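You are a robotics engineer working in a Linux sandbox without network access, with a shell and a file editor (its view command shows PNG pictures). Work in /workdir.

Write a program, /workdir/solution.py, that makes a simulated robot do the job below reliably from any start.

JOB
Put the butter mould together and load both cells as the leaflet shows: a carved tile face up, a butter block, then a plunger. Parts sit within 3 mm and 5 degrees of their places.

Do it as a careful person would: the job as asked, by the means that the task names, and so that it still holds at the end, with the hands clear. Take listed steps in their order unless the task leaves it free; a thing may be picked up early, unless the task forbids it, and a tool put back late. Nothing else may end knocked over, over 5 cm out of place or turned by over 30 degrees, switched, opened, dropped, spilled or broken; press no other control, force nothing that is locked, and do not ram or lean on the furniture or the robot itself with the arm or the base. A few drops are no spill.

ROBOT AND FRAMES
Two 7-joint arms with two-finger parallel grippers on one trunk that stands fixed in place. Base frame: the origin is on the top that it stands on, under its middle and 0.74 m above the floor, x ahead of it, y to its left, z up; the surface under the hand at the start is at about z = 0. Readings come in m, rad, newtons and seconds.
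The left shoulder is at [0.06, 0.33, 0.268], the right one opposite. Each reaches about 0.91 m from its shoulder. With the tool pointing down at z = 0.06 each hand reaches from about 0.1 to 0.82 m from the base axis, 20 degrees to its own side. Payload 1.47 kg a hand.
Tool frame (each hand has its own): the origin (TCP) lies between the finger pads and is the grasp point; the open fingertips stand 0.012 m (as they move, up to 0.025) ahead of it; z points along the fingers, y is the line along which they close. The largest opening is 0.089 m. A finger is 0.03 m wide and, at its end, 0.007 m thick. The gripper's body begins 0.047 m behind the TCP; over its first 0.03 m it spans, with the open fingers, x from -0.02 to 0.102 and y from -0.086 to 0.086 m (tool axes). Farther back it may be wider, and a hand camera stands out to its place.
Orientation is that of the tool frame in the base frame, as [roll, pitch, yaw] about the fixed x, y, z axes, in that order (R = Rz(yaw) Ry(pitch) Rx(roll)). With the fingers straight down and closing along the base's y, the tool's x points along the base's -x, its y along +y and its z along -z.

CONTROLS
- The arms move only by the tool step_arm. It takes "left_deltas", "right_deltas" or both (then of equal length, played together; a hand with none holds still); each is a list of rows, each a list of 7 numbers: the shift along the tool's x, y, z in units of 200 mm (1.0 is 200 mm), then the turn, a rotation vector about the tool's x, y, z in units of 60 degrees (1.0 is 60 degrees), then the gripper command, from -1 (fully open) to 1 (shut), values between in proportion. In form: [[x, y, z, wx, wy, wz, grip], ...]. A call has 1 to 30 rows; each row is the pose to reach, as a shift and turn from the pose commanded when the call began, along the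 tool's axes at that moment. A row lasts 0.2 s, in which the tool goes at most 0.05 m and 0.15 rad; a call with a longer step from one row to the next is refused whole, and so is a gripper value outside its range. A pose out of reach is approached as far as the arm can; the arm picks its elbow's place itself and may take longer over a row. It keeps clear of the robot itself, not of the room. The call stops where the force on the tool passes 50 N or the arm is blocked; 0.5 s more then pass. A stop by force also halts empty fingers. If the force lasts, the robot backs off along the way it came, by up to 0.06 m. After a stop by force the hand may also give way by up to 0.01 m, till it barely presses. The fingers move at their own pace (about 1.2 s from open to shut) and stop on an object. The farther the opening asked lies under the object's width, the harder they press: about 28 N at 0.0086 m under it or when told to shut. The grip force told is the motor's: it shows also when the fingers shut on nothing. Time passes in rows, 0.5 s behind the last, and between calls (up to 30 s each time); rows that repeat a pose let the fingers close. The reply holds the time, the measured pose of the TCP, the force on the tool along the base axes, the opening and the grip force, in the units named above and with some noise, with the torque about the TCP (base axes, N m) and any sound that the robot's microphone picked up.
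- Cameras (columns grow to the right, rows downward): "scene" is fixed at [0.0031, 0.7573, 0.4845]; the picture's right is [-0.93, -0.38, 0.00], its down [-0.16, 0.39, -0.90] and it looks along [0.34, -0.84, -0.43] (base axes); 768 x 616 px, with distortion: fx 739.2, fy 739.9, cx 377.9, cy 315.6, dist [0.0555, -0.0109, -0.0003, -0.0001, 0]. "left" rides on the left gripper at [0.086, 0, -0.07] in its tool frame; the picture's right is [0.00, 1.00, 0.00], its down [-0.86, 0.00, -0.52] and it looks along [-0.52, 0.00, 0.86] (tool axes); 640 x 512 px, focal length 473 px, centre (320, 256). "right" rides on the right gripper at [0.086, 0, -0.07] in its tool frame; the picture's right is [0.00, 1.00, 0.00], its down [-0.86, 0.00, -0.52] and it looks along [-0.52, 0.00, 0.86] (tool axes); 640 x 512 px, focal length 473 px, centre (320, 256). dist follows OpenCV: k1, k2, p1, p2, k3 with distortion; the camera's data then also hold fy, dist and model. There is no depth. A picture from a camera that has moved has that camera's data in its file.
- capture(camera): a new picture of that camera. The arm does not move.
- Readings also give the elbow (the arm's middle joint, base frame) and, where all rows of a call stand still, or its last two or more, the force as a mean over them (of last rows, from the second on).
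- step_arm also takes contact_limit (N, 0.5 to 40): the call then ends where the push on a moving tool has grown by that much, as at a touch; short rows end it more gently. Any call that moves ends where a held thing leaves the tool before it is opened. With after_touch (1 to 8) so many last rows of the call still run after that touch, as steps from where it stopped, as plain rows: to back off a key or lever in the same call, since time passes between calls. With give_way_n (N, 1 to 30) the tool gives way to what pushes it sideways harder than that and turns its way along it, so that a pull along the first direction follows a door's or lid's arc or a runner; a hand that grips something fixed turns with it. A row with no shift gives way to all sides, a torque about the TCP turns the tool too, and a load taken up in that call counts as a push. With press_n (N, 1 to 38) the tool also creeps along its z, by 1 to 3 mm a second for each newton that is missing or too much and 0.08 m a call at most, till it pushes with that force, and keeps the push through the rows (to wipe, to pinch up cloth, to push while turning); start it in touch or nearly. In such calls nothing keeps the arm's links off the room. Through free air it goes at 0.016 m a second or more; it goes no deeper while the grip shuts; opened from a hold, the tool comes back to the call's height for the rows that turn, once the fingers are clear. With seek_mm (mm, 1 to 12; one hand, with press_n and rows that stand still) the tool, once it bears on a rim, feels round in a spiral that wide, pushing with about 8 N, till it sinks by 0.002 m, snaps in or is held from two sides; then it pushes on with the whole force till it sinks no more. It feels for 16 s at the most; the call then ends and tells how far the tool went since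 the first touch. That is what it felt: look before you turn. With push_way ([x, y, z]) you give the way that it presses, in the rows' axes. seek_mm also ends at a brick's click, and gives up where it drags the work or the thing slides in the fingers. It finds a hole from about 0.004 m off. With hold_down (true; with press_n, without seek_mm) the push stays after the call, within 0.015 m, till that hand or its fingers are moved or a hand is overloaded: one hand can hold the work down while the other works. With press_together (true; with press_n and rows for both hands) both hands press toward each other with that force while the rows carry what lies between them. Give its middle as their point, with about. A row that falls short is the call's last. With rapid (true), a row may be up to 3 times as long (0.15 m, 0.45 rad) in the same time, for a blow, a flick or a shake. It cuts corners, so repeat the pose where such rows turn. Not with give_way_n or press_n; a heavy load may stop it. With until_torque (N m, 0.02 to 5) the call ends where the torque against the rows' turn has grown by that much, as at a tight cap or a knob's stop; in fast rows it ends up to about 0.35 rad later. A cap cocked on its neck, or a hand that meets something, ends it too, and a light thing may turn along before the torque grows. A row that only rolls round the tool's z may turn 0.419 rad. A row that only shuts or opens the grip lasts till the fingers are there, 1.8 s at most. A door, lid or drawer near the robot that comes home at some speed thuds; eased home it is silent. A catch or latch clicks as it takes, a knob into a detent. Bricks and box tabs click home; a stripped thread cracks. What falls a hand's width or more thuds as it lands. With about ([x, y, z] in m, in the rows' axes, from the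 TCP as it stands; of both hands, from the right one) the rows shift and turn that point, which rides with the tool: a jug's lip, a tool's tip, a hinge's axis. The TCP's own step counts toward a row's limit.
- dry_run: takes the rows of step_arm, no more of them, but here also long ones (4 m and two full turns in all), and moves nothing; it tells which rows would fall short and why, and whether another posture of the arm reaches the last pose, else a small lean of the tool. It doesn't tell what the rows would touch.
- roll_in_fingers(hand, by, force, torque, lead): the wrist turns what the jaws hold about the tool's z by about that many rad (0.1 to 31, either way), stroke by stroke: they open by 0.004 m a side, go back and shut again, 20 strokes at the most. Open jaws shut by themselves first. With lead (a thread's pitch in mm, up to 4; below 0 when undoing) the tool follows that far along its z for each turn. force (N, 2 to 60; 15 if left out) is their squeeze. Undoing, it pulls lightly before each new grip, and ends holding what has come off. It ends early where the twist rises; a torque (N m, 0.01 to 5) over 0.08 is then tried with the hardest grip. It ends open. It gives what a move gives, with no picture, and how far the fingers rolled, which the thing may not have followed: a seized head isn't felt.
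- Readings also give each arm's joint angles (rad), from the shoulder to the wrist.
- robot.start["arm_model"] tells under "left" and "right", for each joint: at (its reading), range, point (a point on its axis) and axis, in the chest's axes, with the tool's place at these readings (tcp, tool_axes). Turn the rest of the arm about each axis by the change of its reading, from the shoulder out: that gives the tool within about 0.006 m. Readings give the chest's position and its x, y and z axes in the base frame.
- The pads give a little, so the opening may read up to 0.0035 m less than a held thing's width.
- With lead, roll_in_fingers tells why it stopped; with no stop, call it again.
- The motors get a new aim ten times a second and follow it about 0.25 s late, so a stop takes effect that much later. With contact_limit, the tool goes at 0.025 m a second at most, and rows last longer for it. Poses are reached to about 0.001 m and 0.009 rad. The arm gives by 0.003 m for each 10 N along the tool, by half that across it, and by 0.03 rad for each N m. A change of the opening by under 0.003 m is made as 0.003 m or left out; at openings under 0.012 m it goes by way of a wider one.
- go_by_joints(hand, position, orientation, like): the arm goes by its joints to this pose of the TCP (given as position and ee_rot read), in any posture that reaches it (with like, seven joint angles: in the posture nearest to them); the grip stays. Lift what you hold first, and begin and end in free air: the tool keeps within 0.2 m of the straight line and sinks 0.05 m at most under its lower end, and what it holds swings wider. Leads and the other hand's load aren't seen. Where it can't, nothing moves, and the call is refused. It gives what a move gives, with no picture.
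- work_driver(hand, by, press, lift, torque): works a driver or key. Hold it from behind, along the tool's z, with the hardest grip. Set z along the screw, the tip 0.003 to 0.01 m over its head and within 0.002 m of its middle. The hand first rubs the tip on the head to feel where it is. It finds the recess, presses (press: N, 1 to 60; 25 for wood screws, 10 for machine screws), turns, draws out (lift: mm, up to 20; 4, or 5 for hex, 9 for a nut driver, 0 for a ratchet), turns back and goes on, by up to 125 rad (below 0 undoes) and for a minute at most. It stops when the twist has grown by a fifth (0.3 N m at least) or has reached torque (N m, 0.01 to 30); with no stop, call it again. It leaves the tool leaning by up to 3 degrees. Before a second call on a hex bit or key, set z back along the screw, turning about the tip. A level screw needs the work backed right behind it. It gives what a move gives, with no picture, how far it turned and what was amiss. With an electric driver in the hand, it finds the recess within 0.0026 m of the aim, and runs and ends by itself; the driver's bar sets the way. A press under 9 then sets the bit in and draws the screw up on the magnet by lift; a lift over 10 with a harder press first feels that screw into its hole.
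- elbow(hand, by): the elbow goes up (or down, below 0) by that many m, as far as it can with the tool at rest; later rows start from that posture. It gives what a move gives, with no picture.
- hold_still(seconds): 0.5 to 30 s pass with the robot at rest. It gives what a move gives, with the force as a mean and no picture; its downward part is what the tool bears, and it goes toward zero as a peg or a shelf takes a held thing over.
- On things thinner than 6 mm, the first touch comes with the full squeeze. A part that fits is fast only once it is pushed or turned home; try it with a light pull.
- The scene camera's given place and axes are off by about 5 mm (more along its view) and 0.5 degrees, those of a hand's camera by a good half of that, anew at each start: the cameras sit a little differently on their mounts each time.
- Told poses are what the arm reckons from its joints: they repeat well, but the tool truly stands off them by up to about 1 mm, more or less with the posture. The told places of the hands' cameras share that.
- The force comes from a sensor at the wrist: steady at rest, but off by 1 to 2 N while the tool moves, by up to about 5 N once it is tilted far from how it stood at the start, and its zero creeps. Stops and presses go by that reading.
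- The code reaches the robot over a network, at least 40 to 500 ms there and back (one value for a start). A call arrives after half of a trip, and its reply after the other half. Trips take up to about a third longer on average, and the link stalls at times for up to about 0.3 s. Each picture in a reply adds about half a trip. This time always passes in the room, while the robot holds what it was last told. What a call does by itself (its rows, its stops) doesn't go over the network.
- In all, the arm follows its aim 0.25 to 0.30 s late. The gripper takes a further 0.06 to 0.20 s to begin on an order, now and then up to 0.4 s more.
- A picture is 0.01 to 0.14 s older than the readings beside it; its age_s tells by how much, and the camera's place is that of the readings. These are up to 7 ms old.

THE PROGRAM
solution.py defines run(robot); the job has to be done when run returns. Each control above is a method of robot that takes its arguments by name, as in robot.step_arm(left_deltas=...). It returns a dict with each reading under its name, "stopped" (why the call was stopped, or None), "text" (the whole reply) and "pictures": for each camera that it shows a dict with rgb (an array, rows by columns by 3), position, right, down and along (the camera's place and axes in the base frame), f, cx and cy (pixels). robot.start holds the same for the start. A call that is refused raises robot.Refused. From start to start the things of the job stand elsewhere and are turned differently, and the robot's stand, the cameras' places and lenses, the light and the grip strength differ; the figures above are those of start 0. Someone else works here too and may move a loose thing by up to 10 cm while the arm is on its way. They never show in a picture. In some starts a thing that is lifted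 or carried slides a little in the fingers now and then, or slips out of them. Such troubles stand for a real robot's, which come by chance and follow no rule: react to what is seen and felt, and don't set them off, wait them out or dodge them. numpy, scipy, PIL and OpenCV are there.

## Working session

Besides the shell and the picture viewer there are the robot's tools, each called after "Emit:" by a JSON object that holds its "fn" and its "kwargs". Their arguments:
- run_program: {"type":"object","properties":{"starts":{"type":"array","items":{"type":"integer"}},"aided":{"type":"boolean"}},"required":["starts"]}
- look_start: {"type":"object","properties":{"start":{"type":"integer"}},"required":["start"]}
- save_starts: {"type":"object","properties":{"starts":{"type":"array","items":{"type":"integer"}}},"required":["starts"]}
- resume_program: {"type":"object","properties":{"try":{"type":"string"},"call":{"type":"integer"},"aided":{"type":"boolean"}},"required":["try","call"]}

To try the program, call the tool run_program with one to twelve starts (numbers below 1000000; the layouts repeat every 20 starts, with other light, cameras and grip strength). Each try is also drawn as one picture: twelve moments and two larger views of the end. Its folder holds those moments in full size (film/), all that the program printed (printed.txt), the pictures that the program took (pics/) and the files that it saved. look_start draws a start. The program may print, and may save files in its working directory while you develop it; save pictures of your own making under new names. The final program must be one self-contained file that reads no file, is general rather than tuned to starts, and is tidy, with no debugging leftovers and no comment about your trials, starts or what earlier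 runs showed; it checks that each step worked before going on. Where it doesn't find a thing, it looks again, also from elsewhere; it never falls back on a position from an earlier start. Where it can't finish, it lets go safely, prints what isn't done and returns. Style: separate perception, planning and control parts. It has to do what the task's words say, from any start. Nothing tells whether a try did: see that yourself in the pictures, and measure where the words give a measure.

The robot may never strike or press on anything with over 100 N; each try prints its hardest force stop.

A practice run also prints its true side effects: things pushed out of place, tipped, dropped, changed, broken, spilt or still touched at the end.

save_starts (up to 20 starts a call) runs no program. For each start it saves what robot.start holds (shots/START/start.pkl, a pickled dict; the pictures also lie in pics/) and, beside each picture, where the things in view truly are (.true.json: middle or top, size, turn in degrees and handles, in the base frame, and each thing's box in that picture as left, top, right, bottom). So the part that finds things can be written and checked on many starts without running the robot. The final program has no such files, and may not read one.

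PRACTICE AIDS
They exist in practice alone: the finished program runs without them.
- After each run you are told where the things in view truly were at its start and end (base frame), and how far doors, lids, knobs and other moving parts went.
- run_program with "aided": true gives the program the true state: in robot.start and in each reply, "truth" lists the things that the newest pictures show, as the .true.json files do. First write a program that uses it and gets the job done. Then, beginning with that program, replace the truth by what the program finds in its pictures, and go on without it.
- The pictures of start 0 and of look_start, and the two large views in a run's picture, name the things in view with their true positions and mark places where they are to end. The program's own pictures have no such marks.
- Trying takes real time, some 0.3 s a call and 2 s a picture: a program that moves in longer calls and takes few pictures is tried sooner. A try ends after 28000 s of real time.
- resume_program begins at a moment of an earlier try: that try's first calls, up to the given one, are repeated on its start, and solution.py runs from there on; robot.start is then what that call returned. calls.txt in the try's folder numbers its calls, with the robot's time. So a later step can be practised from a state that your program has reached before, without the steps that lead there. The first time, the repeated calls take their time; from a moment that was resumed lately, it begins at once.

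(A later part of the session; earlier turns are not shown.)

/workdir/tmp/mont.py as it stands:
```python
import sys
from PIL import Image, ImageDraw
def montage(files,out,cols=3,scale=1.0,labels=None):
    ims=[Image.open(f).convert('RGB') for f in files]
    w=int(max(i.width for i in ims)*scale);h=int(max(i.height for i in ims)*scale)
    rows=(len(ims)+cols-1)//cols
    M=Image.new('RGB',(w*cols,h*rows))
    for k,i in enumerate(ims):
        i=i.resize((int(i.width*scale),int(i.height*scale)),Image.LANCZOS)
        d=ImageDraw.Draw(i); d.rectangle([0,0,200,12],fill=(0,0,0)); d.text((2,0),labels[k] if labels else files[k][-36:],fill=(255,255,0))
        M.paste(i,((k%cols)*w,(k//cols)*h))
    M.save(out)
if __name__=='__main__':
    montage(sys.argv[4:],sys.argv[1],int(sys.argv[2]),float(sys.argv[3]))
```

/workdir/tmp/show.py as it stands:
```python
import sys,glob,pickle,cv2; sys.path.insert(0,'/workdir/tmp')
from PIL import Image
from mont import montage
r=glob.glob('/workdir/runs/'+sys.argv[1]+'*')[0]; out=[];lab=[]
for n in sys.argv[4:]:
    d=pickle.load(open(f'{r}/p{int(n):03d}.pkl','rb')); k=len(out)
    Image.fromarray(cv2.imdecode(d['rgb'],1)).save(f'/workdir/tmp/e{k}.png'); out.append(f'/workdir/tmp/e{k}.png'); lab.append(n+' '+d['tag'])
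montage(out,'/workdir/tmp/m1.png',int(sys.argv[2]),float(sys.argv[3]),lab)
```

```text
start 164: the program ran to its end; ended at 951 s after 567 calls; force stops 0; side effects: none; picture: runs/030_start164/film.png
truly, at the start (base frame, m): mould base middle [0.356, -0.052, 0.015], turned -12.0 degrees; long mould wall middle [0.404, 0.271, 0.042], turned -84.0 degrees; long mould wall middle [0.354, 0.266, 0.042], turned 96.0 degrees; cross board middle [0.261, 0.246, 0.041], turned -84.0 degrees; cross board middle [0.266, 0.196, 0.041], turned -84.0 degrees; cross board middle [0.272, 0.146, 0.041], turned -84.0 degrees; mould yoke middle [0.256, 0.361, 0.022], turned -84.0 degrees; mould yoke middle [0.262, 0.306, 0.022], turned -84.0 degrees; carved tile middle [0.36, -0.292, 0.012], turned -86.0 degrees; butter block middle [0.36, -0.387, 0.024], turned -93.0 degrees; butter plunger middle [0.36, -0.482, 0.03], turned -90.0 degrees; carved tile middle [0.25, -0.292, 0.012], turned -95.0 degrees; butter block middle [0.25, -0.387, 0.024], turned -86.0 degrees; butter plunger middle [0.25, -0.482, 0.03], turned -85.0 degrees; wall tray middle [0.319, 0.262, 0.006], turned -84.0 degrees; print tray middle [0.305, -0.387, 0.006], turned -90.0 degrees
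truly, at the end (base frame, m): mould base middle [0.356, -0.052, 0.015], turned -12.0 degrees; long mould wall middle [0.35, -0.087, 0.058], turned -12.0 degrees; long mould wall middle [0.365, -0.018, 0.058], turned 168.0 degrees; cross board middle [0.292, -0.04, 0.067], turned 168.0 degrees; cross board middle [0.421, -0.067, 0.067], turned 168.0 degrees; cross board middle [0.357, -0.053, 0.067], turned -12.0 degrees; mould yoke middle [0.271, -0.035, 0.086], turned 168.0 degrees; mould yoke middle [0.442, -0.07, 0.086], turned 168.0 degrees; carved tile middle [0.389, -0.06, 0.034], turned 78.0 degrees; butter plunger middle [0.388, -0.059, 0.108], turned 78.0 degrees; carved tile middle [0.325, -0.045, 0.034], turned 78.0 degrees; butter plunger middle [0.324, -0.046, 0.108], turned 78.0 degrees; yellow t-shirt middle [0.26, 0.552, 0.022], its own corners (two of the hem, then the upper outer ends) [[0.283, 0.501, 0.003], [0.254, 0.556, 0.002], [0.322, 0.584, 0.001], [0.145, 0.508, 0.002]], the middle of its top edge [0.225, 0.597, 0.002], 22% lying open; print tray middle [0.305, -0.387, 0.006], turned -90.0 degrees; wall tray middle [0.319, 0.262, 0.006], turned -84.0 degrees
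Trying again: the carved tile is not where it was seen
FAKE drop long wall -0.3 [404. 270. 122.] picture 36 236.5
LOST long wall [405. 270. 121.] 3.2 239.4
Trying again: the long wall slipped out of the fingers
FAKE drop cross board -0.6 [267. 195.  96.] picture 53 412.3
LOST cross board [266. 195.  96.] 0.0 415.2
Trying again: the cross board slipped out of the fingers
FAKE drop yoke 1.0 [442. -73. 148.] picture 67 538.8
LOST yoke [442. -73. 148.] 6.5 541.7
Trying again: the yoke slipped out of the fingers
Trying again: the yoke does not go in
The mould is put together and both cells are loaded.
pictures 108 real 2271

start 165: the program ran to its end; ended at 1102 s after 521 calls; force stops 0; side effects: none; picture: runs/030_start165/film.png
truly, at the start (base frame, m): mould base middle [0.265, 0.098, 0.015], turned -172.0 degrees; long mould wall middle [0.363, 0.368, 0.042], turned -96.0 degrees; long mould wall middle [0.313, 0.373, 0.042], turned 84.0 degrees; cross board middle [0.218, 0.372, 0.041], turned -96.0 degrees; cross board middle [0.213, 0.322, 0.041], turned -96.0 degrees; cross board middle [0.208, 0.273, 0.041], turned -96.0 degrees; mould yoke middle [0.237, 0.486, 0.022], turned -96.0 degrees; mould yoke middle [0.231, 0.431, 0.022], turned -96.0 degrees; carved tile middle [0.351, -0.133, 0.012], turned -84.0 degrees; butter block middle [0.354, -0.228, 0.024], turned -91.0 degrees; butter plunger middle [0.357, -0.323, 0.03], turned -88.0 degrees; carved tile middle [0.201, -0.134, 0.012], turned 93.0 degrees; butter block middle [0.222, -0.214, 0.024], turned 53.0 degrees; butter plunger middle [0.247, -0.326, 0.03], turned -83.0 degrees; yellow t-shirt middle [0.26, 0.702, 0.022], its own corners (two of the hem, then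 the upper outer ends) [[0.283, 0.651, 0.003], [0.254, 0.706, 0.002], [0.322, 0.734, 0.001], [0.145, 0.658, 0.002]], the middle of its top edge [0.225, 0.747, 0.002], 22% lying open; mould leaflet middle [0.602, 0.041, 0.133], turned -81.0 degrees
truly, at the end (base frame, m): mould base middle [0.265, 0.098, 0.015], turned -172.0 degrees; long mould wall middle [0.26, 0.132, 0.058], turned -172.0 degrees; long mould wall middle [0.27, 0.063, 0.058], turned 8.0 degrees; cross board middle [0.331, 0.107, 0.067], turned -172.0 degrees; cross board middle [0.199, 0.088, 0.067], turned -172.0 degrees; cross board middle [0.265, 0.097, 0.067], turned -172.0 degrees; mould yoke middle [0.352, 0.11, 0.086], turned -172.0 degrees; mould yoke middle [0.18, 0.085, 0.086], turned -172.0 degrees; carved tile middle [0.297, 0.103, 0.034], turned 9.0 degrees; carved tile middle [0.233, 0.093, 0.034], turned -172.0 degrees; butter plunger middle [0.232, 0.092, 0.108], turned 98.0 degrees; wall tray middle [0.277, 0.376, 0.006], turned -96.0 degrees; yellow t-shirt middle [0.26, 0.702, 0.022], its own corners (two of the hem, then the upper outer ends) [[0.283, 0.651, 0.003], [0.254, 0.706, 0.002], [0.322, 0.734, 0.001], [0.145, 0.658, 0.002]], the middle of its top edge [0.225, 0.747, 0.002], 22% lying open; print tray middle [0.298, -0.229, 0.006], turned -88.0 degrees
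9  -0.04   0.     0.06] [0.23, -1.503, -0.56, 2.705, -0.038, 1.745, -1.281]
short right [164. 319. 143.] [  7.41  37.67 -10.27   0.    -0.01  -0.09] [-1.073, -0.796, 2.157, 1.475, 0.724, 1.22, 0.935]
short right [164. 319. 143.] [  6.61  37.8  -10.46   0.    -0.01  -0.09] [-1.072, -0.796, 2.157, 1.477, 0.726, 1.22, 0.937]
Trying again: the way to the cross board is not free
short right [169. 280. 230.] [ 1.62  2.06 66.35  0.   -0.    0.  ] [-1.072, -0.785, 2.147, 1.457, 0.716, 1.244, 0.946]
short right [169. 280. 230.] [ 1.72  2.07 66.35  0.   -0.    0.  ] [-1.072, -0.785, 2.147, 1.457, 0.716, 1.244, 0.946]
short right [ 300. -480.  290.] [ 0.08  1.52 -2.7  -0.    0.   -0.  ] [-1.663, 1.758, 2.543, 2.272, -0.969, 2.402, -1.14]
short left [149. 357. 296.] [ 26.09 -33.33  16.07  -0.03  -0.     0.07] [0.291, -1.543, -0.571, 2.707, -0.07, 1.749, -1.223]
short left [149. 357. 296.] [ 25.66 -34.05  15.92  -0.04  -0.     0.06] [0.293, -1.534, -0.572, 2.704, -0.072, 1.749, -1.222]
short right [165. 317. 143.] [-32.09 -75.03 -27.92   0.    -0.01   0.26] [0.88, 0.452, 0.539, 1.705, -0.258, 1.0, -1.335]
short right [165. 317. 143.] [-32.04 -73.92 -28.06   0.    -0.01   0.26] [0.881, 0.456, 0.539, 1.7, -0.258, 1.004, -1.335]
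Trying again: the way to the cross board is not free
short right [194. 241. 230.] [-1.19 -3.36 62.5  -0.    0.   -0.  ] [0.881, 0.454, 0.539, 1.698, -0.258, 1.005, -1.335]
short right [194. 241. 230.] [ 0.03 -2.81 62.75  0.    0.   -0.  ] [0.885, 0.457, 0.539, 1.695, -0.26, 1.007, -1.332]
short left [149. 357. 296.] [ 27.06 -35.3   15.96  -0.03   0.01   0.06] [0.337, -1.566, -0.586, 2.704, -0.091, 1.745, -1.178]
short left [149. 357. 296.] [ 26.95 -35.42  16.    -0.04   0.01   0.06] [0.34, -1.56, -0.588, 2.702, -0.091, 1.747, -1.18]
Trying again: the cross board is not where it was seen
short left [130. 403. 296.] [ 41.53 -18.71  25.19  -0.09   0.     0.15] [-0.028, -1.621, -0.579, 2.717, -0.11, 1.749, -1.089]
short left [130. 403. 296.] [ 26.68 -12.06  16.31  -0.06  -0.     0.1 ] [-0.756, -1.307, -0.379, 2.704, 0.176, 1.826, -1.716]
FAKE drop butter block -0.3 [ 354. -229.  109.] picture 91 852.0
LOST butter block [ 354. -229.  108.] 46.800000000000004 855.6
Trying again: the butter block slipped out of the fingers
FAKE drop plunger 0.3 [ 339. -192.  175.] picture 108 1027.8
LOST plunger [ 339. -192.  175.] 18.1 1031.2
Trying again: the plunger slipped out of the fingers
The mould is put together and both cells are loaded.
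pictures 117 real 2402

start 166: the program ran to its end; ended at 886 s after 495 calls; force stops 0; side effects: none; picture: runs/030_start166/film.png
truly, at the start (base frame, m): mould base middle [0.323, 0.037, 0.015], turned -76.0 degrees; long mould wall middle [0.417, 0.357, 0.042], turned -92.0 degrees; long mould wall middle [0.367, 0.359, 0.042], turned 88.0 degrees; cross board middle [0.272, 0.352, 0.041], turned -92.0 degrees; cross board middle [0.271, 0.302, 0.041], turned -92.0 degrees; cross board middle [0.269, 0.252, 0.041], turned -92.0 degrees; mould yoke middle [0.284, 0.466, 0.022], turned -92.0 degrees; mould yoke middle [0.282, 0.411, 0.022], turned -92.0 degrees; carved tile middle [0.41, -0.193, 0.012], turned -85.0 degrees; butter block middle [0.412, -0.288, 0.024], turned -92.0 degrees; butter plunger middle [0.414, -0.383, 0.03], turned -89.0 degrees; carved tile middle [0.3, -0.195, 0.012], turned -94.0 degrees; butter block middle [0.262, -0.285, 0.024], turned 5.0 degrees; butter plunger middle [0.304, -0.385, 0.03], turned -84.0 degrees; wall tray middle [0.332, 0.36, 0.006], turned -92.0 degrees; print tray middle [0.357, -0.289, 0.006], turned -89.0 degrees
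truly, at the end (base frame, m): mould base middle [0.32, 0.036, 0.015], turned -80.0 degrees; long mould wall middle [0.285, 0.029, 0.058], turned -79.0 degrees; long mould wall middle [0.355, 0.043, 0.058], turned 100.0 degrees; cross board middle [0.308, 0.101, 0.067], turned -80.0 degrees; cross board middle [0.333, -0.029, 0.067], turned 101.0 degrees; cross board middle [0.321, 0.036, 0.067], turned 101.0 degrees; mould yoke middle [0.304, 0.122, 0.086], turned 101.0 degrees; mould yoke middle [0.336, -0.05, 0.086], turned 101.0 degrees; carved tile middle [0.315, 0.069, 0.034], turned -80.0 degrees; butter plunger middle [0.312, 0.07, 0.108], turned 11.0 degrees; carved tile middle [0.328, 0.004, 0.034], turned -79.0 degrees; butter plunger middle [0.326, 0.006, 0.108], turned 11.0 degrees; wall tray middle [0.332, 0.36, 0.006], turned -92.0 degrees; yellow t-shirt middle [0.31, 0.652, 0.022], its own corners (two of the hem, then the upper outer ends) [[0.333, 0.601, 0.003], [0.304, 0.656, 0.002], [0.372, 0.684, 0.001], [0.195, 0.608, 0.002]], the middle of its top edge [0.275, 0.697, 0.002], 22% lying open; print tray middle [0.357, -0.289, 0.006], turned -89.0 degrees
FAKE drop carved tile 0.0 [ 302. -195.  102.] picture 17 90.4
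LOST carved tile [ 302. -195.  102.] 42.5 93.5
Trying again: the carved tile slipped out of the fingers
short left [285.  32. 210.] [ 0.21  0.93  1.3   0.   -0.   -0.03] [0.072, -0.443, 0.778, 2.403, 0.356, 1.082, -0.721]
FAKE drop cross board 0.85 [304. 136. 158.] picture 56 478.6
LOST cross board [304. 136. 158.] 0.0 481.7
Trying again: the cross board slipped out of the fingers
Refused: it found no way there; nothing moved
Refused: it found no way there; nothing moved
FAKE drop plunger 0.3 [ 311. -265.  145.] picture 86 787.7
LOST plunger [ 311. -265.  145.] 18.1 790.6
Trying again: the plunger slipped out of the fingers
The mould is put together and both cells are loaded.
pictures 99 real 2104

start 168: the program ran to its end; ended at 875 s after 503 calls; force stops 0; side effects: none; picture: runs/030_start168/film.png
truly, at the start (base frame, m): mould base middle [0.377, 0.034, 0.015], turned -35.0 degrees; long mould wall middle [0.445, 0.34, 0.042], turned -90.0 degrees; long mould wall middle [0.395, 0.34, 0.042], turned 90.0 degrees; cross board middle [0.3, 0.33, 0.041], turned -90.0 degrees; cross board middle [0.3, 0.28, 0.041], turned -90.0 degrees; cross board middle [0.3, 0.23, 0.041], turned -90.0 degrees; mould yoke middle [0.308, 0.445, 0.022], turned -90.0 degrees; mould yoke middle [0.308, 0.39, 0.022], turned -90.0 degrees; carved tile middle [0.405, -0.188, 0.012], turned -89.0 degrees; butter block middle [0.4, -0.283, 0.024], turned -96.0 degrees; butter plunger middle [0.395, -0.378, 0.03], turned -93.0 degrees; carved tile middle [0.295, -0.183, 0.012], turned -98.0 degrees; butter block middle [0.29, -0.278, 0.024], turned -89.0 degrees; butter plunger middle [0.286, -0.372, 0.03], turned -88.0 degrees; wall tray middle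 [0.36, 0.34, 0.006], turned -90.0 degrees; mould leaflet middle [0.675, 0.101, 0.133], turned -90.0 degrees
truly, at the end (base frame, m): mould base middle [0.377, 0.034, 0.015], turned -35.0 degrees; long mould wall middle [0.358, 0.005, 0.058], turned -35.0 degrees; long mould wall middle [0.399, 0.062, 0.058], turned 145.0 degrees; cross board middle [0.324, 0.073, 0.067], turned 145.0 degrees; cross board middle [0.433, -0.004, 0.067], turned 145.0 degrees; cross board middle [0.378, 0.034, 0.067], turned 145.0 degrees; mould yoke middle [0.307, 0.084, 0.086], turned 145.0 degrees; mould yoke middle [0.449, -0.017, 0.086], turned 145.0 degrees; carved tile middle [0.404, 0.015, 0.034], turned 55.0 degrees; butter plunger middle [0.405, 0.016, 0.108], turned -35.0 degrees; carved tile middle [0.352, 0.054, 0.034], turned -36.0 degrees; butter plunger middle [0.35, 0.054, 0.108], turned 57.0 degrees; yellow t-shirt middle [0.31, 0.652, 0.022], its own corners (two of the hem, then the upper outer ends) [[0.333, 0.601, 0.003], [0.304, 0.656, 0.002], [0.372, 0.684, 0.001], [0.195, 0.608, 0.002]], the middle of its top edge [0.275, 0.697, 0.002], 22% lying open; wall tray middle [0.36, 0.341, 0.006], turned -90.0 degrees; print tray middle [0.345, -0.28, 0.006], turned -93.0 degrees
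Trying again: the carved tile is not where it was seen
FAKE drop carved tile 0.3 [ 384. -125.  102.] picture 22 115.2
LOST carved tile [ 383. -125.  102.] 42.5 118.1
Trying again: the carved tile slipped out of the fingers
FAKE drop yoke 0.6 [306. 234. 136.] picture 64 484.4
LOST yoke [306. 234. 136.] 6.1000000000000005 487.2
Trying again: the yoke slipped out of the fingers
Trying again: the fingers met something beside the yoke
Trying again: the fingers met something beside the yoke
short right [331. 294. 280.] [-1.72 -0.23  9.99  0.   -0.   -0.  ] [-1.847, -1.103, 2.217, 0.304, 0.808, 1.824, -0.557]
short right [331. 294. 280.] [-2.29 -0.01  6.09  0.    0.    0.  ] [-1.817, -1.077, 2.213, 0.361, 0.792, 1.806, -0.565]
FAKE drop butter block 0.0 [ 400. -283.  139.] picture 86 679.1
LOST butter block [ 400. -283.  139.] 46.800000000000004 681.9
Trying again: the butter block slipped out of the fingers
The mould is put together and both cells are loaded.
pictures 109 real 2006

start 170: the program ran to its end; ended at 836 s after 481 calls; force stops 0; side effects: none; picture: runs/030_start170/film.png
truly, at the start (base frame, m): mould base middle [0.289, 0.068, 0.015], turned 156.0 degrees; long mould wall middle [0.412, 0.385, 0.042], turned -90.0 degrees; long mould wall middle [0.362, 0.385, 0.042], turned 90.0 degrees; cross board middle [0.267, 0.375, 0.041], turned -90.0 degrees; cross board middle [0.267, 0.325, 0.041], turned -90.0 degrees; cross board middle [0.267, 0.275, 0.041], turned -90.0 degrees; mould yoke middle [0.274, 0.49, 0.022], turned -90.0 degrees; mould yoke middle [0.274, 0.435, 0.022], turned -90.0 degrees; carved tile middle [0.361, -0.145, 0.012], turned -85.0 degrees; butter block middle [0.362, -0.24, 0.024], turned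 -92.0 degrees; butter plunger middle [0.364, -0.335, 0.03], turned -89.0 degrees; carved tile middle [0.251, -0.147, 0.012], turned -94.0 degrees; butter block middle [0.252, -0.242, 0.024], turned -85.0 degrees; butter plunger middle [0.254, -0.337, 0.03], turned -84.0 degrees; mould leaflet middle [0.611, 0.188, 0.133], turned -95.0 degrees; wall tray middle [0.327, 0.385, 0.006], turned -90.0 degrees
truly, at the end (base frame, m): mould base middle [0.288, 0.066, 0.015], turned 155.0 degrees; long mould wall middle [0.274, 0.034, 0.058], turned -25.0 degrees; long mould wall middle [0.303, 0.098, 0.058], turned 155.0 degrees; cross board middle [0.229, 0.095, 0.067], turned 156.0 degrees; cross board middle [0.289, 0.066, 0.067], turned 155.0 degrees; mould yoke middle [0.209, 0.103, 0.086], turned 156.0 degrees; butter plunger middle [0.257, 0.08, 0.108], turned -24.0 degrees; butter plunger middle [0.317, 0.053, 0.108], turned 65.0 degrees; wall tray middle [0.326, 0.385, 0.006], turned -90.0 degrees; yellow t-shirt middle [0.26, 0.702, 0.022], its own corners (two of the hem, then the upper outer ends) [[0.283, 0.651, 0.003], [0.254, 0.706, 0.002], [0.322, 0.734, 0.001], [0.145, 0.658, 0.002]], the middle of its top edge [0.225, 0.747, 0.002], 22% lying open; print tray middle [0.307, -0.241, 0.006], turned -89.0 degrees
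Trying again: the carved tile is not where it was seen
FAKE drop cross board 1.0 [287.  67. 152.] picture 44 324.7
LOST cross board [287.  68. 152.] 0.0 327.6
Trying again: the cross board slipped out of the fingers
FAKE drop yoke 0.0 [273. 436. 139.] picture 58 446.1
LOST yoke [273. 436. 138.] 6.4 449.1
Trying again: the yoke slipped out of the fingers
Refused: it found no way there; nothing moved
Refused: it found no way there; nothing moved
Refused: it found no way there; nothing moved
Refused: it found no way there; nothing moved
Refused: it found no way there; nothing moved
FAKE drop plunger 0.0 [ 253. -336.  150.] picture 86 737.6
LOST plunger [ 253. -336.  150.] 17.6 740.6
Trying again: the plunger slipped out of the fingers
short right [ 163. -370.  293.] [-1.41 14.11 -1.07 -0.02  0.    0.02] [-0.37, -1.326, -0.469, 2.697, 0.089, 1.775, -1.613]
short right [ 163. -370.  293.] [-1.59 14.42 -0.71 -0.01  0.    0.02] [-0.368, -1.323, -0.471, 2.695, 0.089, 1.775, -1.613]
short right [ 236. -320.  143.] [-89.42  -7.76 -83.35  -0.     0.61  -0.19] [-0.504, -1.372, -0.152, 2.841, 0.15, 1.681, -1.588]
The mould is put together and both cells are loaded.
pictures 99 real 1937

start 172: the program ran to its end; ended at 778 s after 434 calls; force stops 0; side effects: none; picture: runs/030_start172/film.png
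truly, at the start (base frame, m): mould base middle [0.36, -0.079, 0.015], turned -87.0 degrees; long mould wall middle [0.371, 0.24, 0.042], turned -88.0 degrees; long mould wall middle [0.321, 0.239, 0.042], turned 92.0 degrees; cross board middle [0.226, 0.226, 0.041], turned -88.0 degrees; cross board middle [0.228, 0.176, 0.041], turned -88.0 degrees; cross board middle [0.23, 0.126, 0.041], turned -88.0 degrees; mould yoke middle [0.23, 0.341, 0.022], turned -88.0 degrees; mould yoke middle [0.232, 0.286, 0.022], turned -88.0 degrees; carved tile middle [0.354, -0.292, 0.012], turned -83.0 degrees; butter block middle [0.359, -0.387, 0.024], turned -90.0 degrees; butter plunger middle [0.365, -0.482, 0.03], turned -87.0 degrees; carved tile middle [0.244, -0.298, 0.012], turned -92.0 degrees; butter block middle [0.249, -0.393, 0.024], turned -83.0 degrees; butter plunger middle [0.255, -0.488, 0.03], turned -82.0 degrees; mould leaflet middle [0.603, 0.043, 0.133], turned -89.0 degrees; wall tray middle [0.286, 0.237, 0.006], turned -88.0 degrees
truly, at the end (base frame, m): mould base middle [0.36, -0.079, 0.015], turned -87.0 degrees; long mould wall middle [0.395, -0.079, 0.058], turned 93.0 degrees; long mould wall middle [0.325, -0.082, 0.058], turned -87.0 degrees; cross board middle [0.356, -0.014, 0.067], turned 93.0 degrees; cross board middle [0.363, -0.146, 0.067], turned -87.0 degrees; cross board middle [0.36, -0.08, 0.067], turned -87.0 degrees; mould yoke middle [0.355, 0.007, 0.086], turned -87.0 degrees; mould yoke middle [0.364, -0.167, 0.086], turned 92.0 degrees; butter plunger middle [0.361, -0.113, 0.108], turned 3.0 degrees; butter plunger middle [0.358, -0.046, 0.108], turned 3.0 degrees; yellow t-shirt middle [0.26, 0.552, 0.022],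 its own corners (two of the hem, then the upper outer ends) [[0.283, 0.501, 0.003], [0.254, 0.556, 0.002], [0.322, 0.584, 0.001], [0.145, 0.508, 0.002]], the middle of its top edge [0.225, 0.597, 0.002], 22% lying open; print tray middle [0.304, -0.39, 0.006], turned -87.0 degrees; wall tray middle [0.286, 0.238, 0.006], turned -88.0 degrees
LOST carved tile [ 361. -112.   79.] 42.0 90.7
Trying again: the carved tile slipped out of the fingers
FAKE drop yoke 0.0 [228. 342. 153.] picture 52 408.6
LOST yoke [228. 342. 153.] 6.0 411.7
Trying again: the yoke slipped out of the fingers
short left [137. 377. 295.] [ 29.69 -26.13  18.45  -0.05   0.     0.09] [-0.384, -1.33, -0.412, 2.712, 0.148, 1.799, -1.653]
short left [137. 377. 295.] [ 29.69 -26.35  18.45  -0.06   0.     0.09] [-0.38, -1.328, -0.41, 2.71, 0.147, 1.799, -1.651]
short left [270. 364. 144.] [ -69.12   -0.6  -112.3    -0.21    0.38    0.91] [-0.525, -1.44, -0.222, 2.871, 0.182, 1.649, -1.428]
Trying again: the butter block is not where it was seen
FAKE drop butter block -0.3 [ 248. -393.  112.] picture 72 570.6
LOST butter block [ 248. -393.  112.] 46.0 573.4
Trying again: the butter block slipped out of the fingers
short right [ 254. -391.  144.] [-108.62   10.33  -92.97    0.04    0.57   -0.45] [-1.009, -1.374, -0.175, 2.833, 0.199, 1.695, -1.599]
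FAKE drop plunger 0.0 [ 254. -488.  175.] picture 89 717.7
LOST plunger [ 254. -488.  175.] 18.0 720.4
Trying again: the plunger slipped out of the fingers
The mould is put together and both cells are loaded.
pictures 98 real 1846

start 174: the program ran to its end; ended at 782 s after 439 calls; force stops 0; side effects: none; picture: runs/030_start174/film.png
truly, at the start (base frame, m): mould base middle [0.359, -0.068, 0.015], turned 168.0 degrees; long mould wall middle [0.428, 0.231, 0.042], turned -103.0 degrees; long mould wall middle [0.379, 0.243, 0.042], turned 77.0 degrees; cross board middle [0.284, 0.255, 0.041], turned -103.0 degrees; cross board middle [0.273, 0.206, 0.041], turned -103.0 degrees; cross board middle [0.261, 0.157, 0.041], turned -103.0 degrees; mould yoke middle [0.318, 0.365, 0.022], turned -103.0 degrees; mould yoke middle [0.306, 0.311, 0.022], turned -103.0 degrees; carved tile middle [0.434, -0.264, 0.012], turned -89.0 degrees; butter block middle [0.43, -0.359, 0.024], turned -96.0 degrees; butter plunger middle [0.425, -0.453, 0.03], turned -93.0 degrees; carved tile middle [0.294, -0.283, 0.012], turned 0.0 degrees; butter block middle [0.183, -0.454, 0.02], turned 138.0 degrees; butter plunger middle [0.315, -0.448, 0.03], turned -88.0 degrees; print tray middle [0.375, -0.356, 0.006], turned -93.0 degrees; wall tray middle [0.345, 0.251, 0.006], turned -103.0 degrees
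truly, at the end (base frame, m): mould base middle [0.359, -0.068, 0.015], turned 168.0 degrees; long mould wall middle [0.367, -0.034, 0.058], turned 168.0 degrees; long mould wall middle [0.352, -0.103, 0.058], turned -12.0 degrees; cross board middle [0.295, -0.055, 0.067], turned 168.0 degrees; cross board middle [0.424, -0.082, 0.067], turned 167.0 degrees; cross board middle [0.359, -0.069, 0.067], turned 168.0 degrees; mould yoke middle [0.274, -0.051, 0.086], turned 168.0 degrees; mould yoke middle [0.445, -0.087, 0.086], turned 168.0 degrees; carved tile middle [0.392, -0.074, 0.034], turned -13.0 degrees; butter plunger middle [0.327, -0.061, 0.108], turned 77.0 degrees; carved tile middle [0.327, -0.06, 0.034], turned 77.0 degrees; butter plunger middle [0.391, -0.076, 0.108], turned 78.0 degrees; yellow t-shirt middle [0.31, 0.552, 0.022], its own corners (two of the hem, then the upper outer ends) [[0.333, 0.501, 0.003], [0.304, 0.556, 0.002], [0.372, 0.584, 0.001], [0.195, 0.508, 0.002]], the middle of its top edge [0.275, 0.597, 0.002], 22% lying open; print tray middle [0.375, -0.356, 0.006], turned -93.0 degrees; wall tray middle [0.345, 0.251, 0.006], turned -103.0 degrees
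LOST yoke [306. 310.  36.] 6.1000000000000005 349.1
Trying again: the yoke slipped out of the fingers
FAKE drop yoke 0.0 [304. 309. 137.] picture 53 386.2
LOST yoke [304. 309. 137.] 6.1000000000000005 389.0
Trying again: the yoke slipped out of the fingers
FAKE drop butter block 0.6 [ 408. -194.  139.] picture 67 495.7
LOST butter block [ 408. -194.  139.] 46.199999999999996 498.7
Trying again: the butter block slipped out of the fingers
FAKE drop plunger 0.3 [ 394. -334.  175.] picture 88 721.2
LOST plunger [ 394. -335.  175.] 18.4 724.6
Trying again: the plunger slipped out of the fingers
The mould is put together and both cells are loaded.
pictures 97 real 1820

start 175: the program ran to its end; ended at 294 s after 156 calls; force stops 0; side effects: none; picture: runs/030_start175/film.png
truly, at the start (base frame, m): mould base middle [0.406, -0.079, 0.015], turned -87.0 degrees; long mould wall middle [0.452, 0.255, 0.042], turned -82.0 degrees; long mould wall middle [0.402, 0.249, 0.042], turned 98.0 degrees; cross board middle [0.31, 0.226, 0.041], turned -82.0 degrees; cross board middle [0.316, 0.177, 0.041], turned -82.0 degrees; cross board middle [0.323, 0.127, 0.041], turned -82.0 degrees; mould yoke middle [0.302, 0.341, 0.022], turned -82.0 degrees; mould yoke middle [0.309, 0.287, 0.022], turned -82.0 degrees; carved tile middle [0.413, -0.292, 0.012], turned -84.0 degrees; butter block middle [0.416, -0.387, 0.024], turned -91.0 degrees; butter plunger middle [0.419, -0.482, 0.03], turned -88.0 degrees; carved tile middle [0.203, -0.426, 0.008], turned -165.0 degrees; butter block middle [0.294, -0.38, 0.024], turned 6.0 degrees; butter plunger middle [0.309, -0.486, 0.03], turned -83.0 degrees; wall tray middle [0.368, 0.244, 0.006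], turned -82.0 degrees; print tray middle [0.361, -0.389, 0.006], turned -88.0 degrees
truly, at the end (base frame, m): mould base middle [0.406, -0.079, 0.015], turned -87.0 degrees; long mould wall middle [0.452, 0.255, 0.042], turned -82.0 degrees; long mould wall middle [0.402, 0.249, 0.042], turned 98.0 degrees; cross board middle [0.31, 0.226, 0.041], turned -82.0 degrees; cross board middle [0.316, 0.177, 0.041], turned -82.0 degrees; cross board middle [0.323, 0.127, 0.041], turned -82.0 degrees; mould yoke middle [0.302, 0.341, 0.022], turned -82.0 degrees; mould yoke middle [0.309, 0.287, 0.022], turned -82.0 degrees; carved tile middle [0.409, -0.113, 0.034], turned -87.0 degrees; butter block middle [0.416, -0.387, 0.024], turned -91.0 degrees; butter plunger middle [0.419, -0.482, 0.03], turned -88.0 degrees; carved tile middle [0.203, -0.426, 0.008], turned -165.0 degrees; butter block middle [0.294, -0.38, 0.024], turned 6.0 degrees; butter plunger middle [0.309, -0.486, 0.03], turned -83.0 degrees; print tray middle [0.361, -0.389, 0.006], turned -88.0 degrees; wall tray middle [0.368, 0.244, 0.006], turned -82.0 degrees
Trying again: the fingers met something beside the carved tile
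short right [ 207. -425.  119.] [ -93.72   -4.43 -116.81    0.01    0.56   -0.13] [-1.272, -1.353, -0.171, 2.834, 0.185, 1.698, -1.672]
short right [ 207. -425.  119.] [ -91.49   -4.36 -113.2     0.01    0.55   -0.11] [-1.272, -1.363, -0.152, 2.847, 0.188, 1.689, -1.658]
Trying again: the way to the carved tile is not free
short right [ 209. -426.  119.] [ 132.83   10.08 -130.59    1.24    0.     -2.78] [-1.412, -1.365, -0.318, 2.772, 0.216, 1.773, -1.609]
short right [ 209. -426.  119.] [ 132.83   10.08 -130.59    1.24    0.     -2.78] [-1.412, -1.365, -0.318, 2.77, 0.216, 1.773, -1.609]
Trying again: the way to the carved tile is not free
short right [ 206. -426.  119.] [ -94.     -5.66 -118.7     0.01    0.57   -0.11] [-1.286, -1.347, -0.178, 2.827, 0.188, 1.705, -1.684]
short right [ 206. -426.  119.] [ -89.61   -5.45 -112.27    0.01    0.54   -0.11] [-1.253, -1.367, -0.157, 2.852, 0.18, 1.684, -1.644]
Trying again: the way to the carved tile is not free
short right [ 202. -428.  119.] [ -68.6    -6.08 -144.95    0.02    0.44   -0.12] [-1.269, -1.316, -0.272, 2.798, 0.175, 1.719, -1.71]
short right [ 202. -428.  119.] [ -63.23   -6.34 -132.95    0.02    0.41   -0.11] [-1.286, -1.346, -0.22, 2.84, 0.188, 1.698, -1.693]
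Trying again: the way to the carved tile is not free
Trying again: the fingers met something beside the carved tile
short right [ 209. -426.  119.] [ 132.65    7.9  -131.91    1.26    0.01   -2.81] [-1.344, -1.368, -0.342, 2.766, 0.195, 1.756, -1.588]
short right [ 209. -426.  119.] [ 132.65    7.9  -131.91    1.26    0.01   -2.81] [-1.344, -1.368, -0.342, 2.766, 0.195, 1.756, -1.588]
Trying again: the way to the carved tile is not free
short right [ 207. -426.  119.] [ -94.06   -4.99 -116.95    0.01    0.56   -0.12] [-1.264, -1.349, -0.173, 2.833, 0.18, 1.696, -1.667]
short right [ 207. -426.  119.] [ -88.91   -4.08 -110.48    0.01    0.53   -0.11] [-1.229, -1.368, -0.157, 2.857, 0.171, 1.674, -1.621]
Trying again: the way to the carved tile is not free
Not done: the carved tile could not be fitted. Not fitted: 1 x carved tile, 2 x long wall, 3 x cross board, 2 x yoke, 2 x butter block, 2 x plunger.
pictures 54 real 682

start 178: the program ran to its end; ended at 1596 s after 959 calls; force stops 0; side effects: none; picture: runs/030_start178/film.png
truly, at the start (base frame, m): mould base middle [0.347, -0.072, 0.015], turned 32.0 degrees; long mould wall middle [0.436, 0.281, 0.042], turned -87.0 degrees; long mould wall middle [0.386, 0.278, 0.042], turned 93.0 degrees; cross board middle [0.292, 0.263, 0.041], turned -87.0 degrees; cross board middle [0.294, 0.213, 0.041], turned -87.0 degrees; cross board middle [0.297, 0.163, 0.041], turned -87.0 degrees; mould yoke middle [0.294, 0.378, 0.022], turned -87.0 degrees; mould yoke middle [0.297, 0.323, 0.022], turned -87.0 degrees; carved tile middle [0.392, -0.289, 0.012], turned -81.0 degrees; butter block middle [0.4, -0.384, 0.024], turned -88.0 degrees; butter plunger middle [0.408, -0.478, 0.03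], turned -85.0 degrees; carved tile middle [0.282, -0.299, 0.012], turned -90.0 degrees; butter block middle [0.29, -0.393, 0.024], turned -81.0 degrees; mould leaflet middle [0.628, 0.045, 0.133], turned -95.0 degrees; print tray middle [0.345, -0.389, 0.006], turned -85.0 degrees; wall tray middle [0.351, 0.276, 0.006], turned -87.0 degrees
truly, at the end (base frame, m): mould base middle [0.347, -0.072, 0.015], turned 32.0 degrees; long mould wall middle [0.328, -0.044, 0.058], turned -147.0 degrees; long mould wall middle [0.365, -0.102, 0.058], turned 32.0 degrees; cross board middle [0.401, -0.037, 0.067], turned -147.0 degrees; cross board middle [0.29, -0.108, 0.067], turned -147.0 degrees; cross board middle [0.346, -0.073, 0.067], turned -147.0 degrees; mould yoke middle [0.272, -0.119, 0.086], turned -147.0 degrees; mould yoke middle [0.276, -0.045, 0.066], turned -164.0 degrees; butter block middle [0.4, -0.384, 0.024], turned -88.0 degrees; butter plunger middle [0.408, -0.478, 0.03], turned -85.0 degrees; butter block middle [0.29, -0.393, 0.024], turned -81.0 degrees; butter plunger middle [0.299, -0.488, 0.03], turned -80.0 degrees; yellow t-shirt middle [0.31, 0.552, 0.022], its own corners (two of the hem, then the upper outer ends) [[0.333, 0.501, 0.003], [0.304, 0.556, 0.002], [0.372, 0.584, 0.001], [0.195, 0.508, 0.002]], the middle of its top edge [0.275, 0.597, 0.002], 22% lying open; print tray middle [0.345, -0.389, 0.006], turned -85.0 degrees; wall tray middle [0.349, 0.276, 0.006], turned -87.0 degrees
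FAKE drop yoke 0.85 [275. -47. 142.] picture 49 384.8
LOST yoke [274. -46. 141.] 6.0 387.8
Trying again: the yoke slipped out of the fingers
Trying again: the yoke does not go in
Trying again: the yoke does not go in
Trying again: the yoke does not go in
Trying again: the yoke does not go in
Trying again: the yoke does not go in
Trying again: the yoke does not go in
Trying again: the yoke is not where it was seen
Not done: the yoke could not be fitted. Not fitted: 1 x yoke, 2 x butter block, 2 x plunger.
pictures 182 real 3950
```

```bash
cd /workdir; grep -v -E "^   (wall|settled|base|fallen)|^Refused|^loose|^fallen" runs/030_start175/log.txt | cut -c1-200 | sed -n 12,24p;  echo; grep -E -A4 "^carved tile" runs/019_start115/log.txt | cut -c1-200 | tail -6; python3 tmp/show.py 030_start175 2 0.8 20 21
```

```text
   down to [ 0.14  0.05  2.69  0.03  0.1  -0.25] [-0.1  0.2 -0.7] [0.02, 0.01, 0.0]
   held tight [ 0.07  0.02 -0.03 -0.   -0.12 -0.01] 0.81 0.87 47 
   held wide  [ 0.34  0.01  0.03  0.   -0.98  0.1 ] 1.0 1.0 49 *
   stopped: stopped in row 7 (right hand): the force on the tool changed by as much as was asked; the comma [ 408.6 -113.7   57.8] [-0.4  1.  -0.1] 52.4
   down to [ 0.99  0.48  1.33 -0.22 -0.31 -0.01] [-0.4  1.  -0.1] [0.0, -0.04, -0.02]
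   check [ 0.76 -0.61  0.49 -0.35 -0.03  0.09] 0.96 54 1.1 0.4
carved tile right at 110.8 picture 20 cost 6.4 lean 12 wrist 219 r 173 width 52 True
   hover [ 0.17  0.53 -0.87  0.    0.    0.11] [0.92] 52
   stopped: stopped in row 7 (right hand): the force on the tool changed by as much as was asked; the comma [ 203.6 -431.6   34.1] [-0.1 -0.1  0.7] 62.4
Trying again: the fingers met something beside the carved tile
carved tile right at 142.7 picture 25 cost 6.0 lean 12 wrist 132 r 172 width 52 True
short right [ 207. -425.  119.] [ -93.72   -4.43 -116.81    0.01    0.56   -0.13] [-1.272, -1.353, -0.171, 2.834, 0.185, 1.698, -1.672]
short right [ 207. -425.  119.] [ -91.49   -4.36 -113.2     0.01    0.55   -0.11] [-1.272, -1.363, -0.152, 2.847, 0.188, 1.689, -1.658]

loose [('nger', [420, -483, 3], 1.0), ('oard', [323, 125, 2], 1.0), ('oard', [317, 174, 3], 1.0), ('tile', [204, -427, 0], 0.99), ('yoke', [303, 339, 3], 0.99), ('nger', [310, -487, 2], 0.97), ('oard'
carved tile right at 115.1 picture 20 cost 8.5 lean -6 wrist 131 r 173
   hover [ 1.07 -0.05  0.25  0.    0.   -0.39] [0.92] 52
   down [-0.38 -0.3  -0.17  0.    0.    0.06] [1.0] 52
   shut 52.4 25.3 [ 0.   0.  -0.2] [-0.08  0.16 -0.59  0.11  0.27  0.24] [0.227, -0.922, -1.169, 3.124, -1.161, 1.03, -0.051]
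   held tight [-0.63 -0.13 -0.56  0.    0.06  0.13] 0.95 0.96 49 *
```

View /workdir/tmp/m1.png

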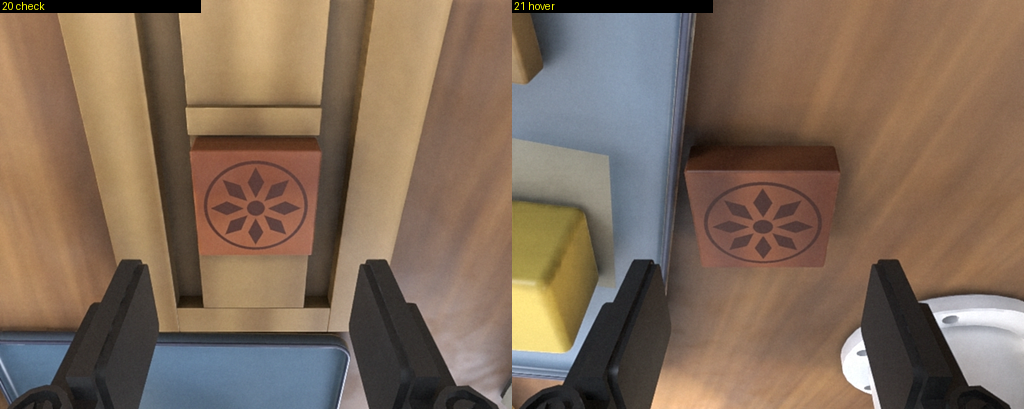

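```bash
cd /workdir && F='^   (wall|settled|base|fallen|held wide)|^loose'; grep -v -E "$F" runs/030_start163/log.txt | cut -c1-170 | awk '/FAKE drop butter/{f=1} f' | head -34; echo; grep -c . runs/030_start163/log.txt;  grep -v -E "$F|^   (hover|down|held|stopped|check)" runs/030_start163/log.txt | cut -c1-170 | grep -v "^short" | awk '/LOST butter block .380/{f=1} f' | head -20
```

```text
FAKE drop butter block -0.3 [ 302. -399.  108.] picture 82 758.3
LOST butter block [ 302. -399.  108.] 46.5 761.6
Trying again: the butter block slipped out of the fingers
fallen [('lock', [308, -430, 27], 89, 0.93)]
butter block right at 778.2 picture 86 cost 7.4 lean 1 wrist 150 r 268 width 40.00000000000001 False
   hover [-0.73  0.32 -0.6   0.75  0.32 -0.54] [1.0] 60
   down [ 0.    0.15  0.14  0.11 -0.01 -0.07] [1.0] 60
   shut 38.3 4.7 [-0.3  0.1  0.7] [ 0.07 -0.2  -0.25 -0.02  0.12 -0.35] [-0.761, -0.347, 0.457, 2.943, 0.281, 0.541, -0.728]
   hover [-0.24  2.92 -1.52  0.43 -0.82  0.99] [0.9] 71
   down [ 0.07  0.28 -0.42  0.19  0.06  0.16] [0.86] 71
   shut 49.2 7.7 [-1.7 -1.8 -1.1] [ 0.67 -0.39 -0.29 -0.03  0.1   0.13] [0.211, 1.002, 1.682, 1.309, 2.079, -1.009, 0.061]
Refused: it found no way there; nothing moved
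Refused: it found no way there; nothing moved
Refused: it found no way there; nothing moved
short left [362. -71. 168.] [-16.15  48.14 -20.57   0.01   0.    -1.25] [0.101, 1.203, 1.66, 1.56, 1.937, -1.653, -3.065]
short left [362. -71. 168.] [-14.92  48.18 -20.47   0.02   0.    -1.24] [0.094, 1.199, 1.662, 1.578, 1.934, -1.644, -3.063]
   held tight [-0.27  0.29  1.3  -0.01 -0.03  0.03] 0.82 0.77 51 *
short left [362. -72. 169.] [-15.61  49.   -19.08   0.01   0.    -1.24] [0.096, 1.199, 1.662, 1.578, 1.934, -1.644, -3.063]
short left [362. -72. 169.] [-14.16  48.99 -17.67   0.01  -0.    -1.23] [0.096, 1.201, 1.662, 1.585, 1.934, -1.642, -3.067]
   held tight [-0.08  0.01  0.06 -0.01 -0.01 -0.01] 0.82 0.76 51 *
short left [362. -72. 169.] [-14.1   48.9  -17.72   0.01  -0.    -1.23] [0.096, 1.201, 1.662, 1.583, 1.934, -1.642, -3.067]
short left [362. -72. 169.] [-12.67  48.99 -17.32   0.02  -0.    -1.22] [0.093, 1.215, 1.681, 1.602, 1.913, -1.651, -3.058]
   held tight [-0.05 -0.03  0.07 -0.01 -0.01 -0.01] 0.84 0.78 51 *
short left [361. -72. 169.] [-12.15  49.33 -16.98   0.03  -0.    -1.21] [0.089, 1.216, 1.682, 1.607, 1.913, -1.649, -3.061]
short left [361. -72. 169.] [-11.14  48.68 -16.38   0.02  -0.    -1.21] [0.093, 1.216, 1.681, 1.606, 1.913, -1.649, -3.061]
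   held tight [-0.01 -0.01  0.02 -0.01 -0.01 -0.  ] 0.87 0.8 51 *
short left [361. -72. 169.] [-11.09  49.43 -16.16   0.03  -0.    -1.21] [0.089, 1.216, 1.682, 1.613, 1.913, -1.648, -3.065]
short left [361. -72. 169.] [-10.64  49.66 -15.56   0.03  -0.    -1.2 ] [0.086, 1.215, 1.682, 1.625, 1.908, -1.642, -3.067]
   held tight [ 0.01  0.01 -0.02 -0.01 -0.   -0.  ] 0.81 0.76 51 *
Trying again: the hand does not get over the mould
short left [ 308. -431.  169.] [-353.47  -96.19  -13.7     0.02    0.02    0.22] [0.264, 1.222, 1.623, 1.431, 1.885, -1.653, -3.06]
short left [ 308. -431.  169.] [-341.06  -91.97  -12.57    0.02    0.02    0.2 ] [0.318, 1.227, 1.606, 1.365, 1.876, -1.658, -3.06]
short left [353. -52. 355.] [-57.78  -8.01 145.58   0.2   -0.48  -0.54] [0.274, 1.203, 1.66, 1.419, 1.885, -1.655, -3.056]
short left [353. -52. 355.] [-56.02  -6.49 142.91   0.2   -0.47  -0.52] [0.258, 1.197, 1.672, 1.442, 1.887, -1.644, -3.058]

864
LOST butter block [380. 250. 271.] 46.5 959.2
Trying again: the butter block slipped out of the fingers
fallen []
butter block right at 1022.5 picture 115 cost 0.6 lean 0 wrist 89 r 295 width 50 True
   shut 47.9 4.0 [0.1 0.1 0.5] [-0.43  0.41 -0.72  0.09 -0.12  0.13] [0.339, -0.218, -0.15, 2.864, -0.072, 0.496, -1.529]
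   butter [ 0.5  -2.97 -0.   24.27] 0.38 12
   butter [ 0.3   0.3  -0.01 24.37] 0.41 12
A butter block may lie off the middle of its cell.
plunger right at 1101.7 picture 126 cost 0.5 lean 0 wrist 150 r 393 width 28 True
   shut 28.1 27.3 [ 0.3 -0.1  0.2] [-0.17  0.16 -0.16  0.02  0.    0.19] [-0.188, 0.066, -0.206, 2.527, 0.024, 0.55, -0.524]
plunger right at 1141.2 picture 130 cost 0.4 lean 0 wrist 136 r 301 width 28 True
   shut 28.1 23.1 [0.4 0.1 0.1] [ 0.65  0.01 -0.18  0.32  0.   -0.08] [-0.171, -0.232, -0.442, 2.834, -0.19, 0.529, -0.637]
Trying again: the plunger does not go in
find base [0.92 0.92 0.92 0.91 0.53 0.51 0.5  0.48 0.31 0.31 0.31 0.27 0.26 0.25 0.25]
plunger right at 1311.5 picture 144 cost 0.4 lean 0 wrist 136 r 301 width 28 True
   shut 28.1 22.3 [ 0.2 -0.4  0.5] [ 0.01  0.15 -0.61 -0.23 -0.06 -0.17] [-0.209, -0.239, -0.412, 2.843, -0.194, 0.525, -0.63]
Trying again: the plunger does not go in
find base [0.89 0.88 0.88 0.87 0.5  0.48 0.47 0.46 0.31 0.28 0.28 0.28 0.24 0.23 0.23]
plunger right at 1463.1 picture 158 cost 0.4 lean 0 wrist 136 r 300 width 28 True
   shut 28.1 22.9 [ 0.3 -0.1  0.1] [-0.01  0.31 -0.23 -0.05 -0.13 -0.24] [-0.197, -0.232, -0.424, 2.836, -0.187, 0.529, -0.63]
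```

```bash
cd /workdir && F='^   (wall|settled|base|fallen|held wide)|^loose'; grep -v -E "$F" runs/030_start178/log.txt | cut -c1-150 | awk '/FAKE drop yoke/{f=1} f' | head -34
```

```text
FAKE drop yoke 0.85 [275. -47. 142.] picture 49 384.8
LOST yoke [274. -46. 141.] 6.0 387.8
Trying again: the yoke slipped out of the fingers
fallen [('yoke', [293, 378, 21], 0, 0.99)]
yoke left at 401.6 picture 53 cost 0.7 lean 0 wrist 171 r 238 width 16 True
   hover [-1.74  0.55  0.09  0.    0.   -0.02] [1.0] 72
   down [-0.06 -0.24 -0.67  0.    0.   -0.  ] [1.0] 69
   shut 15.9 23.6 [ 0.3  0.  -0.4] [-0.14 -0.22 -0.92 -0.03  0.12  0.12] [-0.449, -0.475, 0.335, 3.054, 0.288, 0.555, -0.344]
   held tight [ 1.35 -0.02  0.72  0.    0.04 -0.02] 0.85 0.75 53 *
   stopped: stopped in row 4 (left hand): the force on the tool changed by as much as was asked; the comman [ 270.7 -117.5  136.3] [ 0.7  0.3 -0.7] 15
   down to [-0.56  0.62 17.52  0.03  0.36 -0.  ] [ 0.7  0.3 -0.7] [0.0, 0.01, 0.0]
   held tight [ 0.7   0.   -0.51  0.    0.09 -0.  ] 0.94 0.96 49 *
   stopped: stopped in row 5 (left hand): the force on the tool changed by as much as was asked; the comman [ 270.5 -117.2  136.3] [ 0.5  0.4 -0.5] 15
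   down to [ 0.48  0.43 18.01 -0.09 -0.3   0.09] [ 0.5  0.4 -0.5] [-0.02, -0.02, 0.0]
   held tight [ 0.05 -0.   -0.58 -0.   -0.11  0.02] 0.98 0.98 48 *
   stopped: stopped in row 4 (left hand): the force on the tool changed by as much as was asked; the comman [ 271.5 -118.5  135.3] [ 0.2 -0.1 -0.7] 15
   down to [ 0.61  0.47 17.42 -0.03 -0.02  0.02] [ 0.2 -0.1 -0.7] [-0.01, 0.01, 0.02]
   held tight [-0.17 -0.02 -0.07  0.   -0.08 -0.01] 0.98 0.96 49 *
   stopped: stopped in row 4 (left hand): the force on the tool changed by as much as was asked; the comman [ 271.2 -117.6  135.1] [ 0.2  0.  -0.7] 15
   down to [ 0.51  0.38 17.14 -0.08  0.01 -0.15] [ 0.2  0.  -0.7] [-0.03, -0.01, 0.03]
   held tight [-0.26 -0.01  0.31  0.   -0.07  0.02] 0.92 0.87 50 *
   stopped: stopped in row 4 (left hand): the force on the tool changed by as much as was asked; the comman [ 270.1 -116.8  138.1] [ 0.2  0.1 -0.7] 15
   down to [ 0.02  0.79 19.91  0.38  0.25 -0.22] [ 0.2  0.1 -0.7] [0.01, -0.02, 0.01]
   held tight [ 0.31  0.02 -0.35  0.   -0.09 -0.05] 0.98 0.98 49 *
   stopped: stopped in row 3 (left hand): the force on the tool changed by as much as was asked; the comman [ 269.5 -117.6  141.4] [ 0.4  0.  -0.2] 15
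   down to [-0.26  0.43 23.37  0.1  -0.35  0.14] [ 0.4  0.  -0.2] [0.02, 0.0, 0.01]
   held tight [-0.18 -0.01 -0.67  0.   -0.07  0.04] 0.92 0.86 50 *
   stopped: stopped in row 5 (left hand): the force on the tool changed by as much as was asked; the comman [ 271.4 -118.   134.1] [ 0.9  0.5 -0.7] 15
   down to [ 1.    1.35 16.54  0.1  -0.16  0.04] [ 0.9  0.5 -0.7] [0.03, -0.04, -0.02]
   held tight [ 0.02 -0.02 -0.64  0.   -0.04 -0.03] 0.92 0.86 47 *
   stopped: stopped in row 5 (left hand): the force on the tool changed by as much as was asked; the comman [ 272.6 -119.2  134.1] [0.4 0.1 0. ] 15.9
   down to [ 0.68  1.13 17.38 -0.37 -0.24  0.08] [0.4 0.1 0. ] [0.07, -0.03, 0.0]
   held tight [-0.24  0.01  1.02 -0.   -0.05 -0.05] 0.85 0.79 49 *
   stopped: stopped in row 5 (left hand): the force on the tool changed by as much as was asked; the comman [ 271.5 -117.4  133.6] [ 0.6 -0.2 -0.2] 15
```

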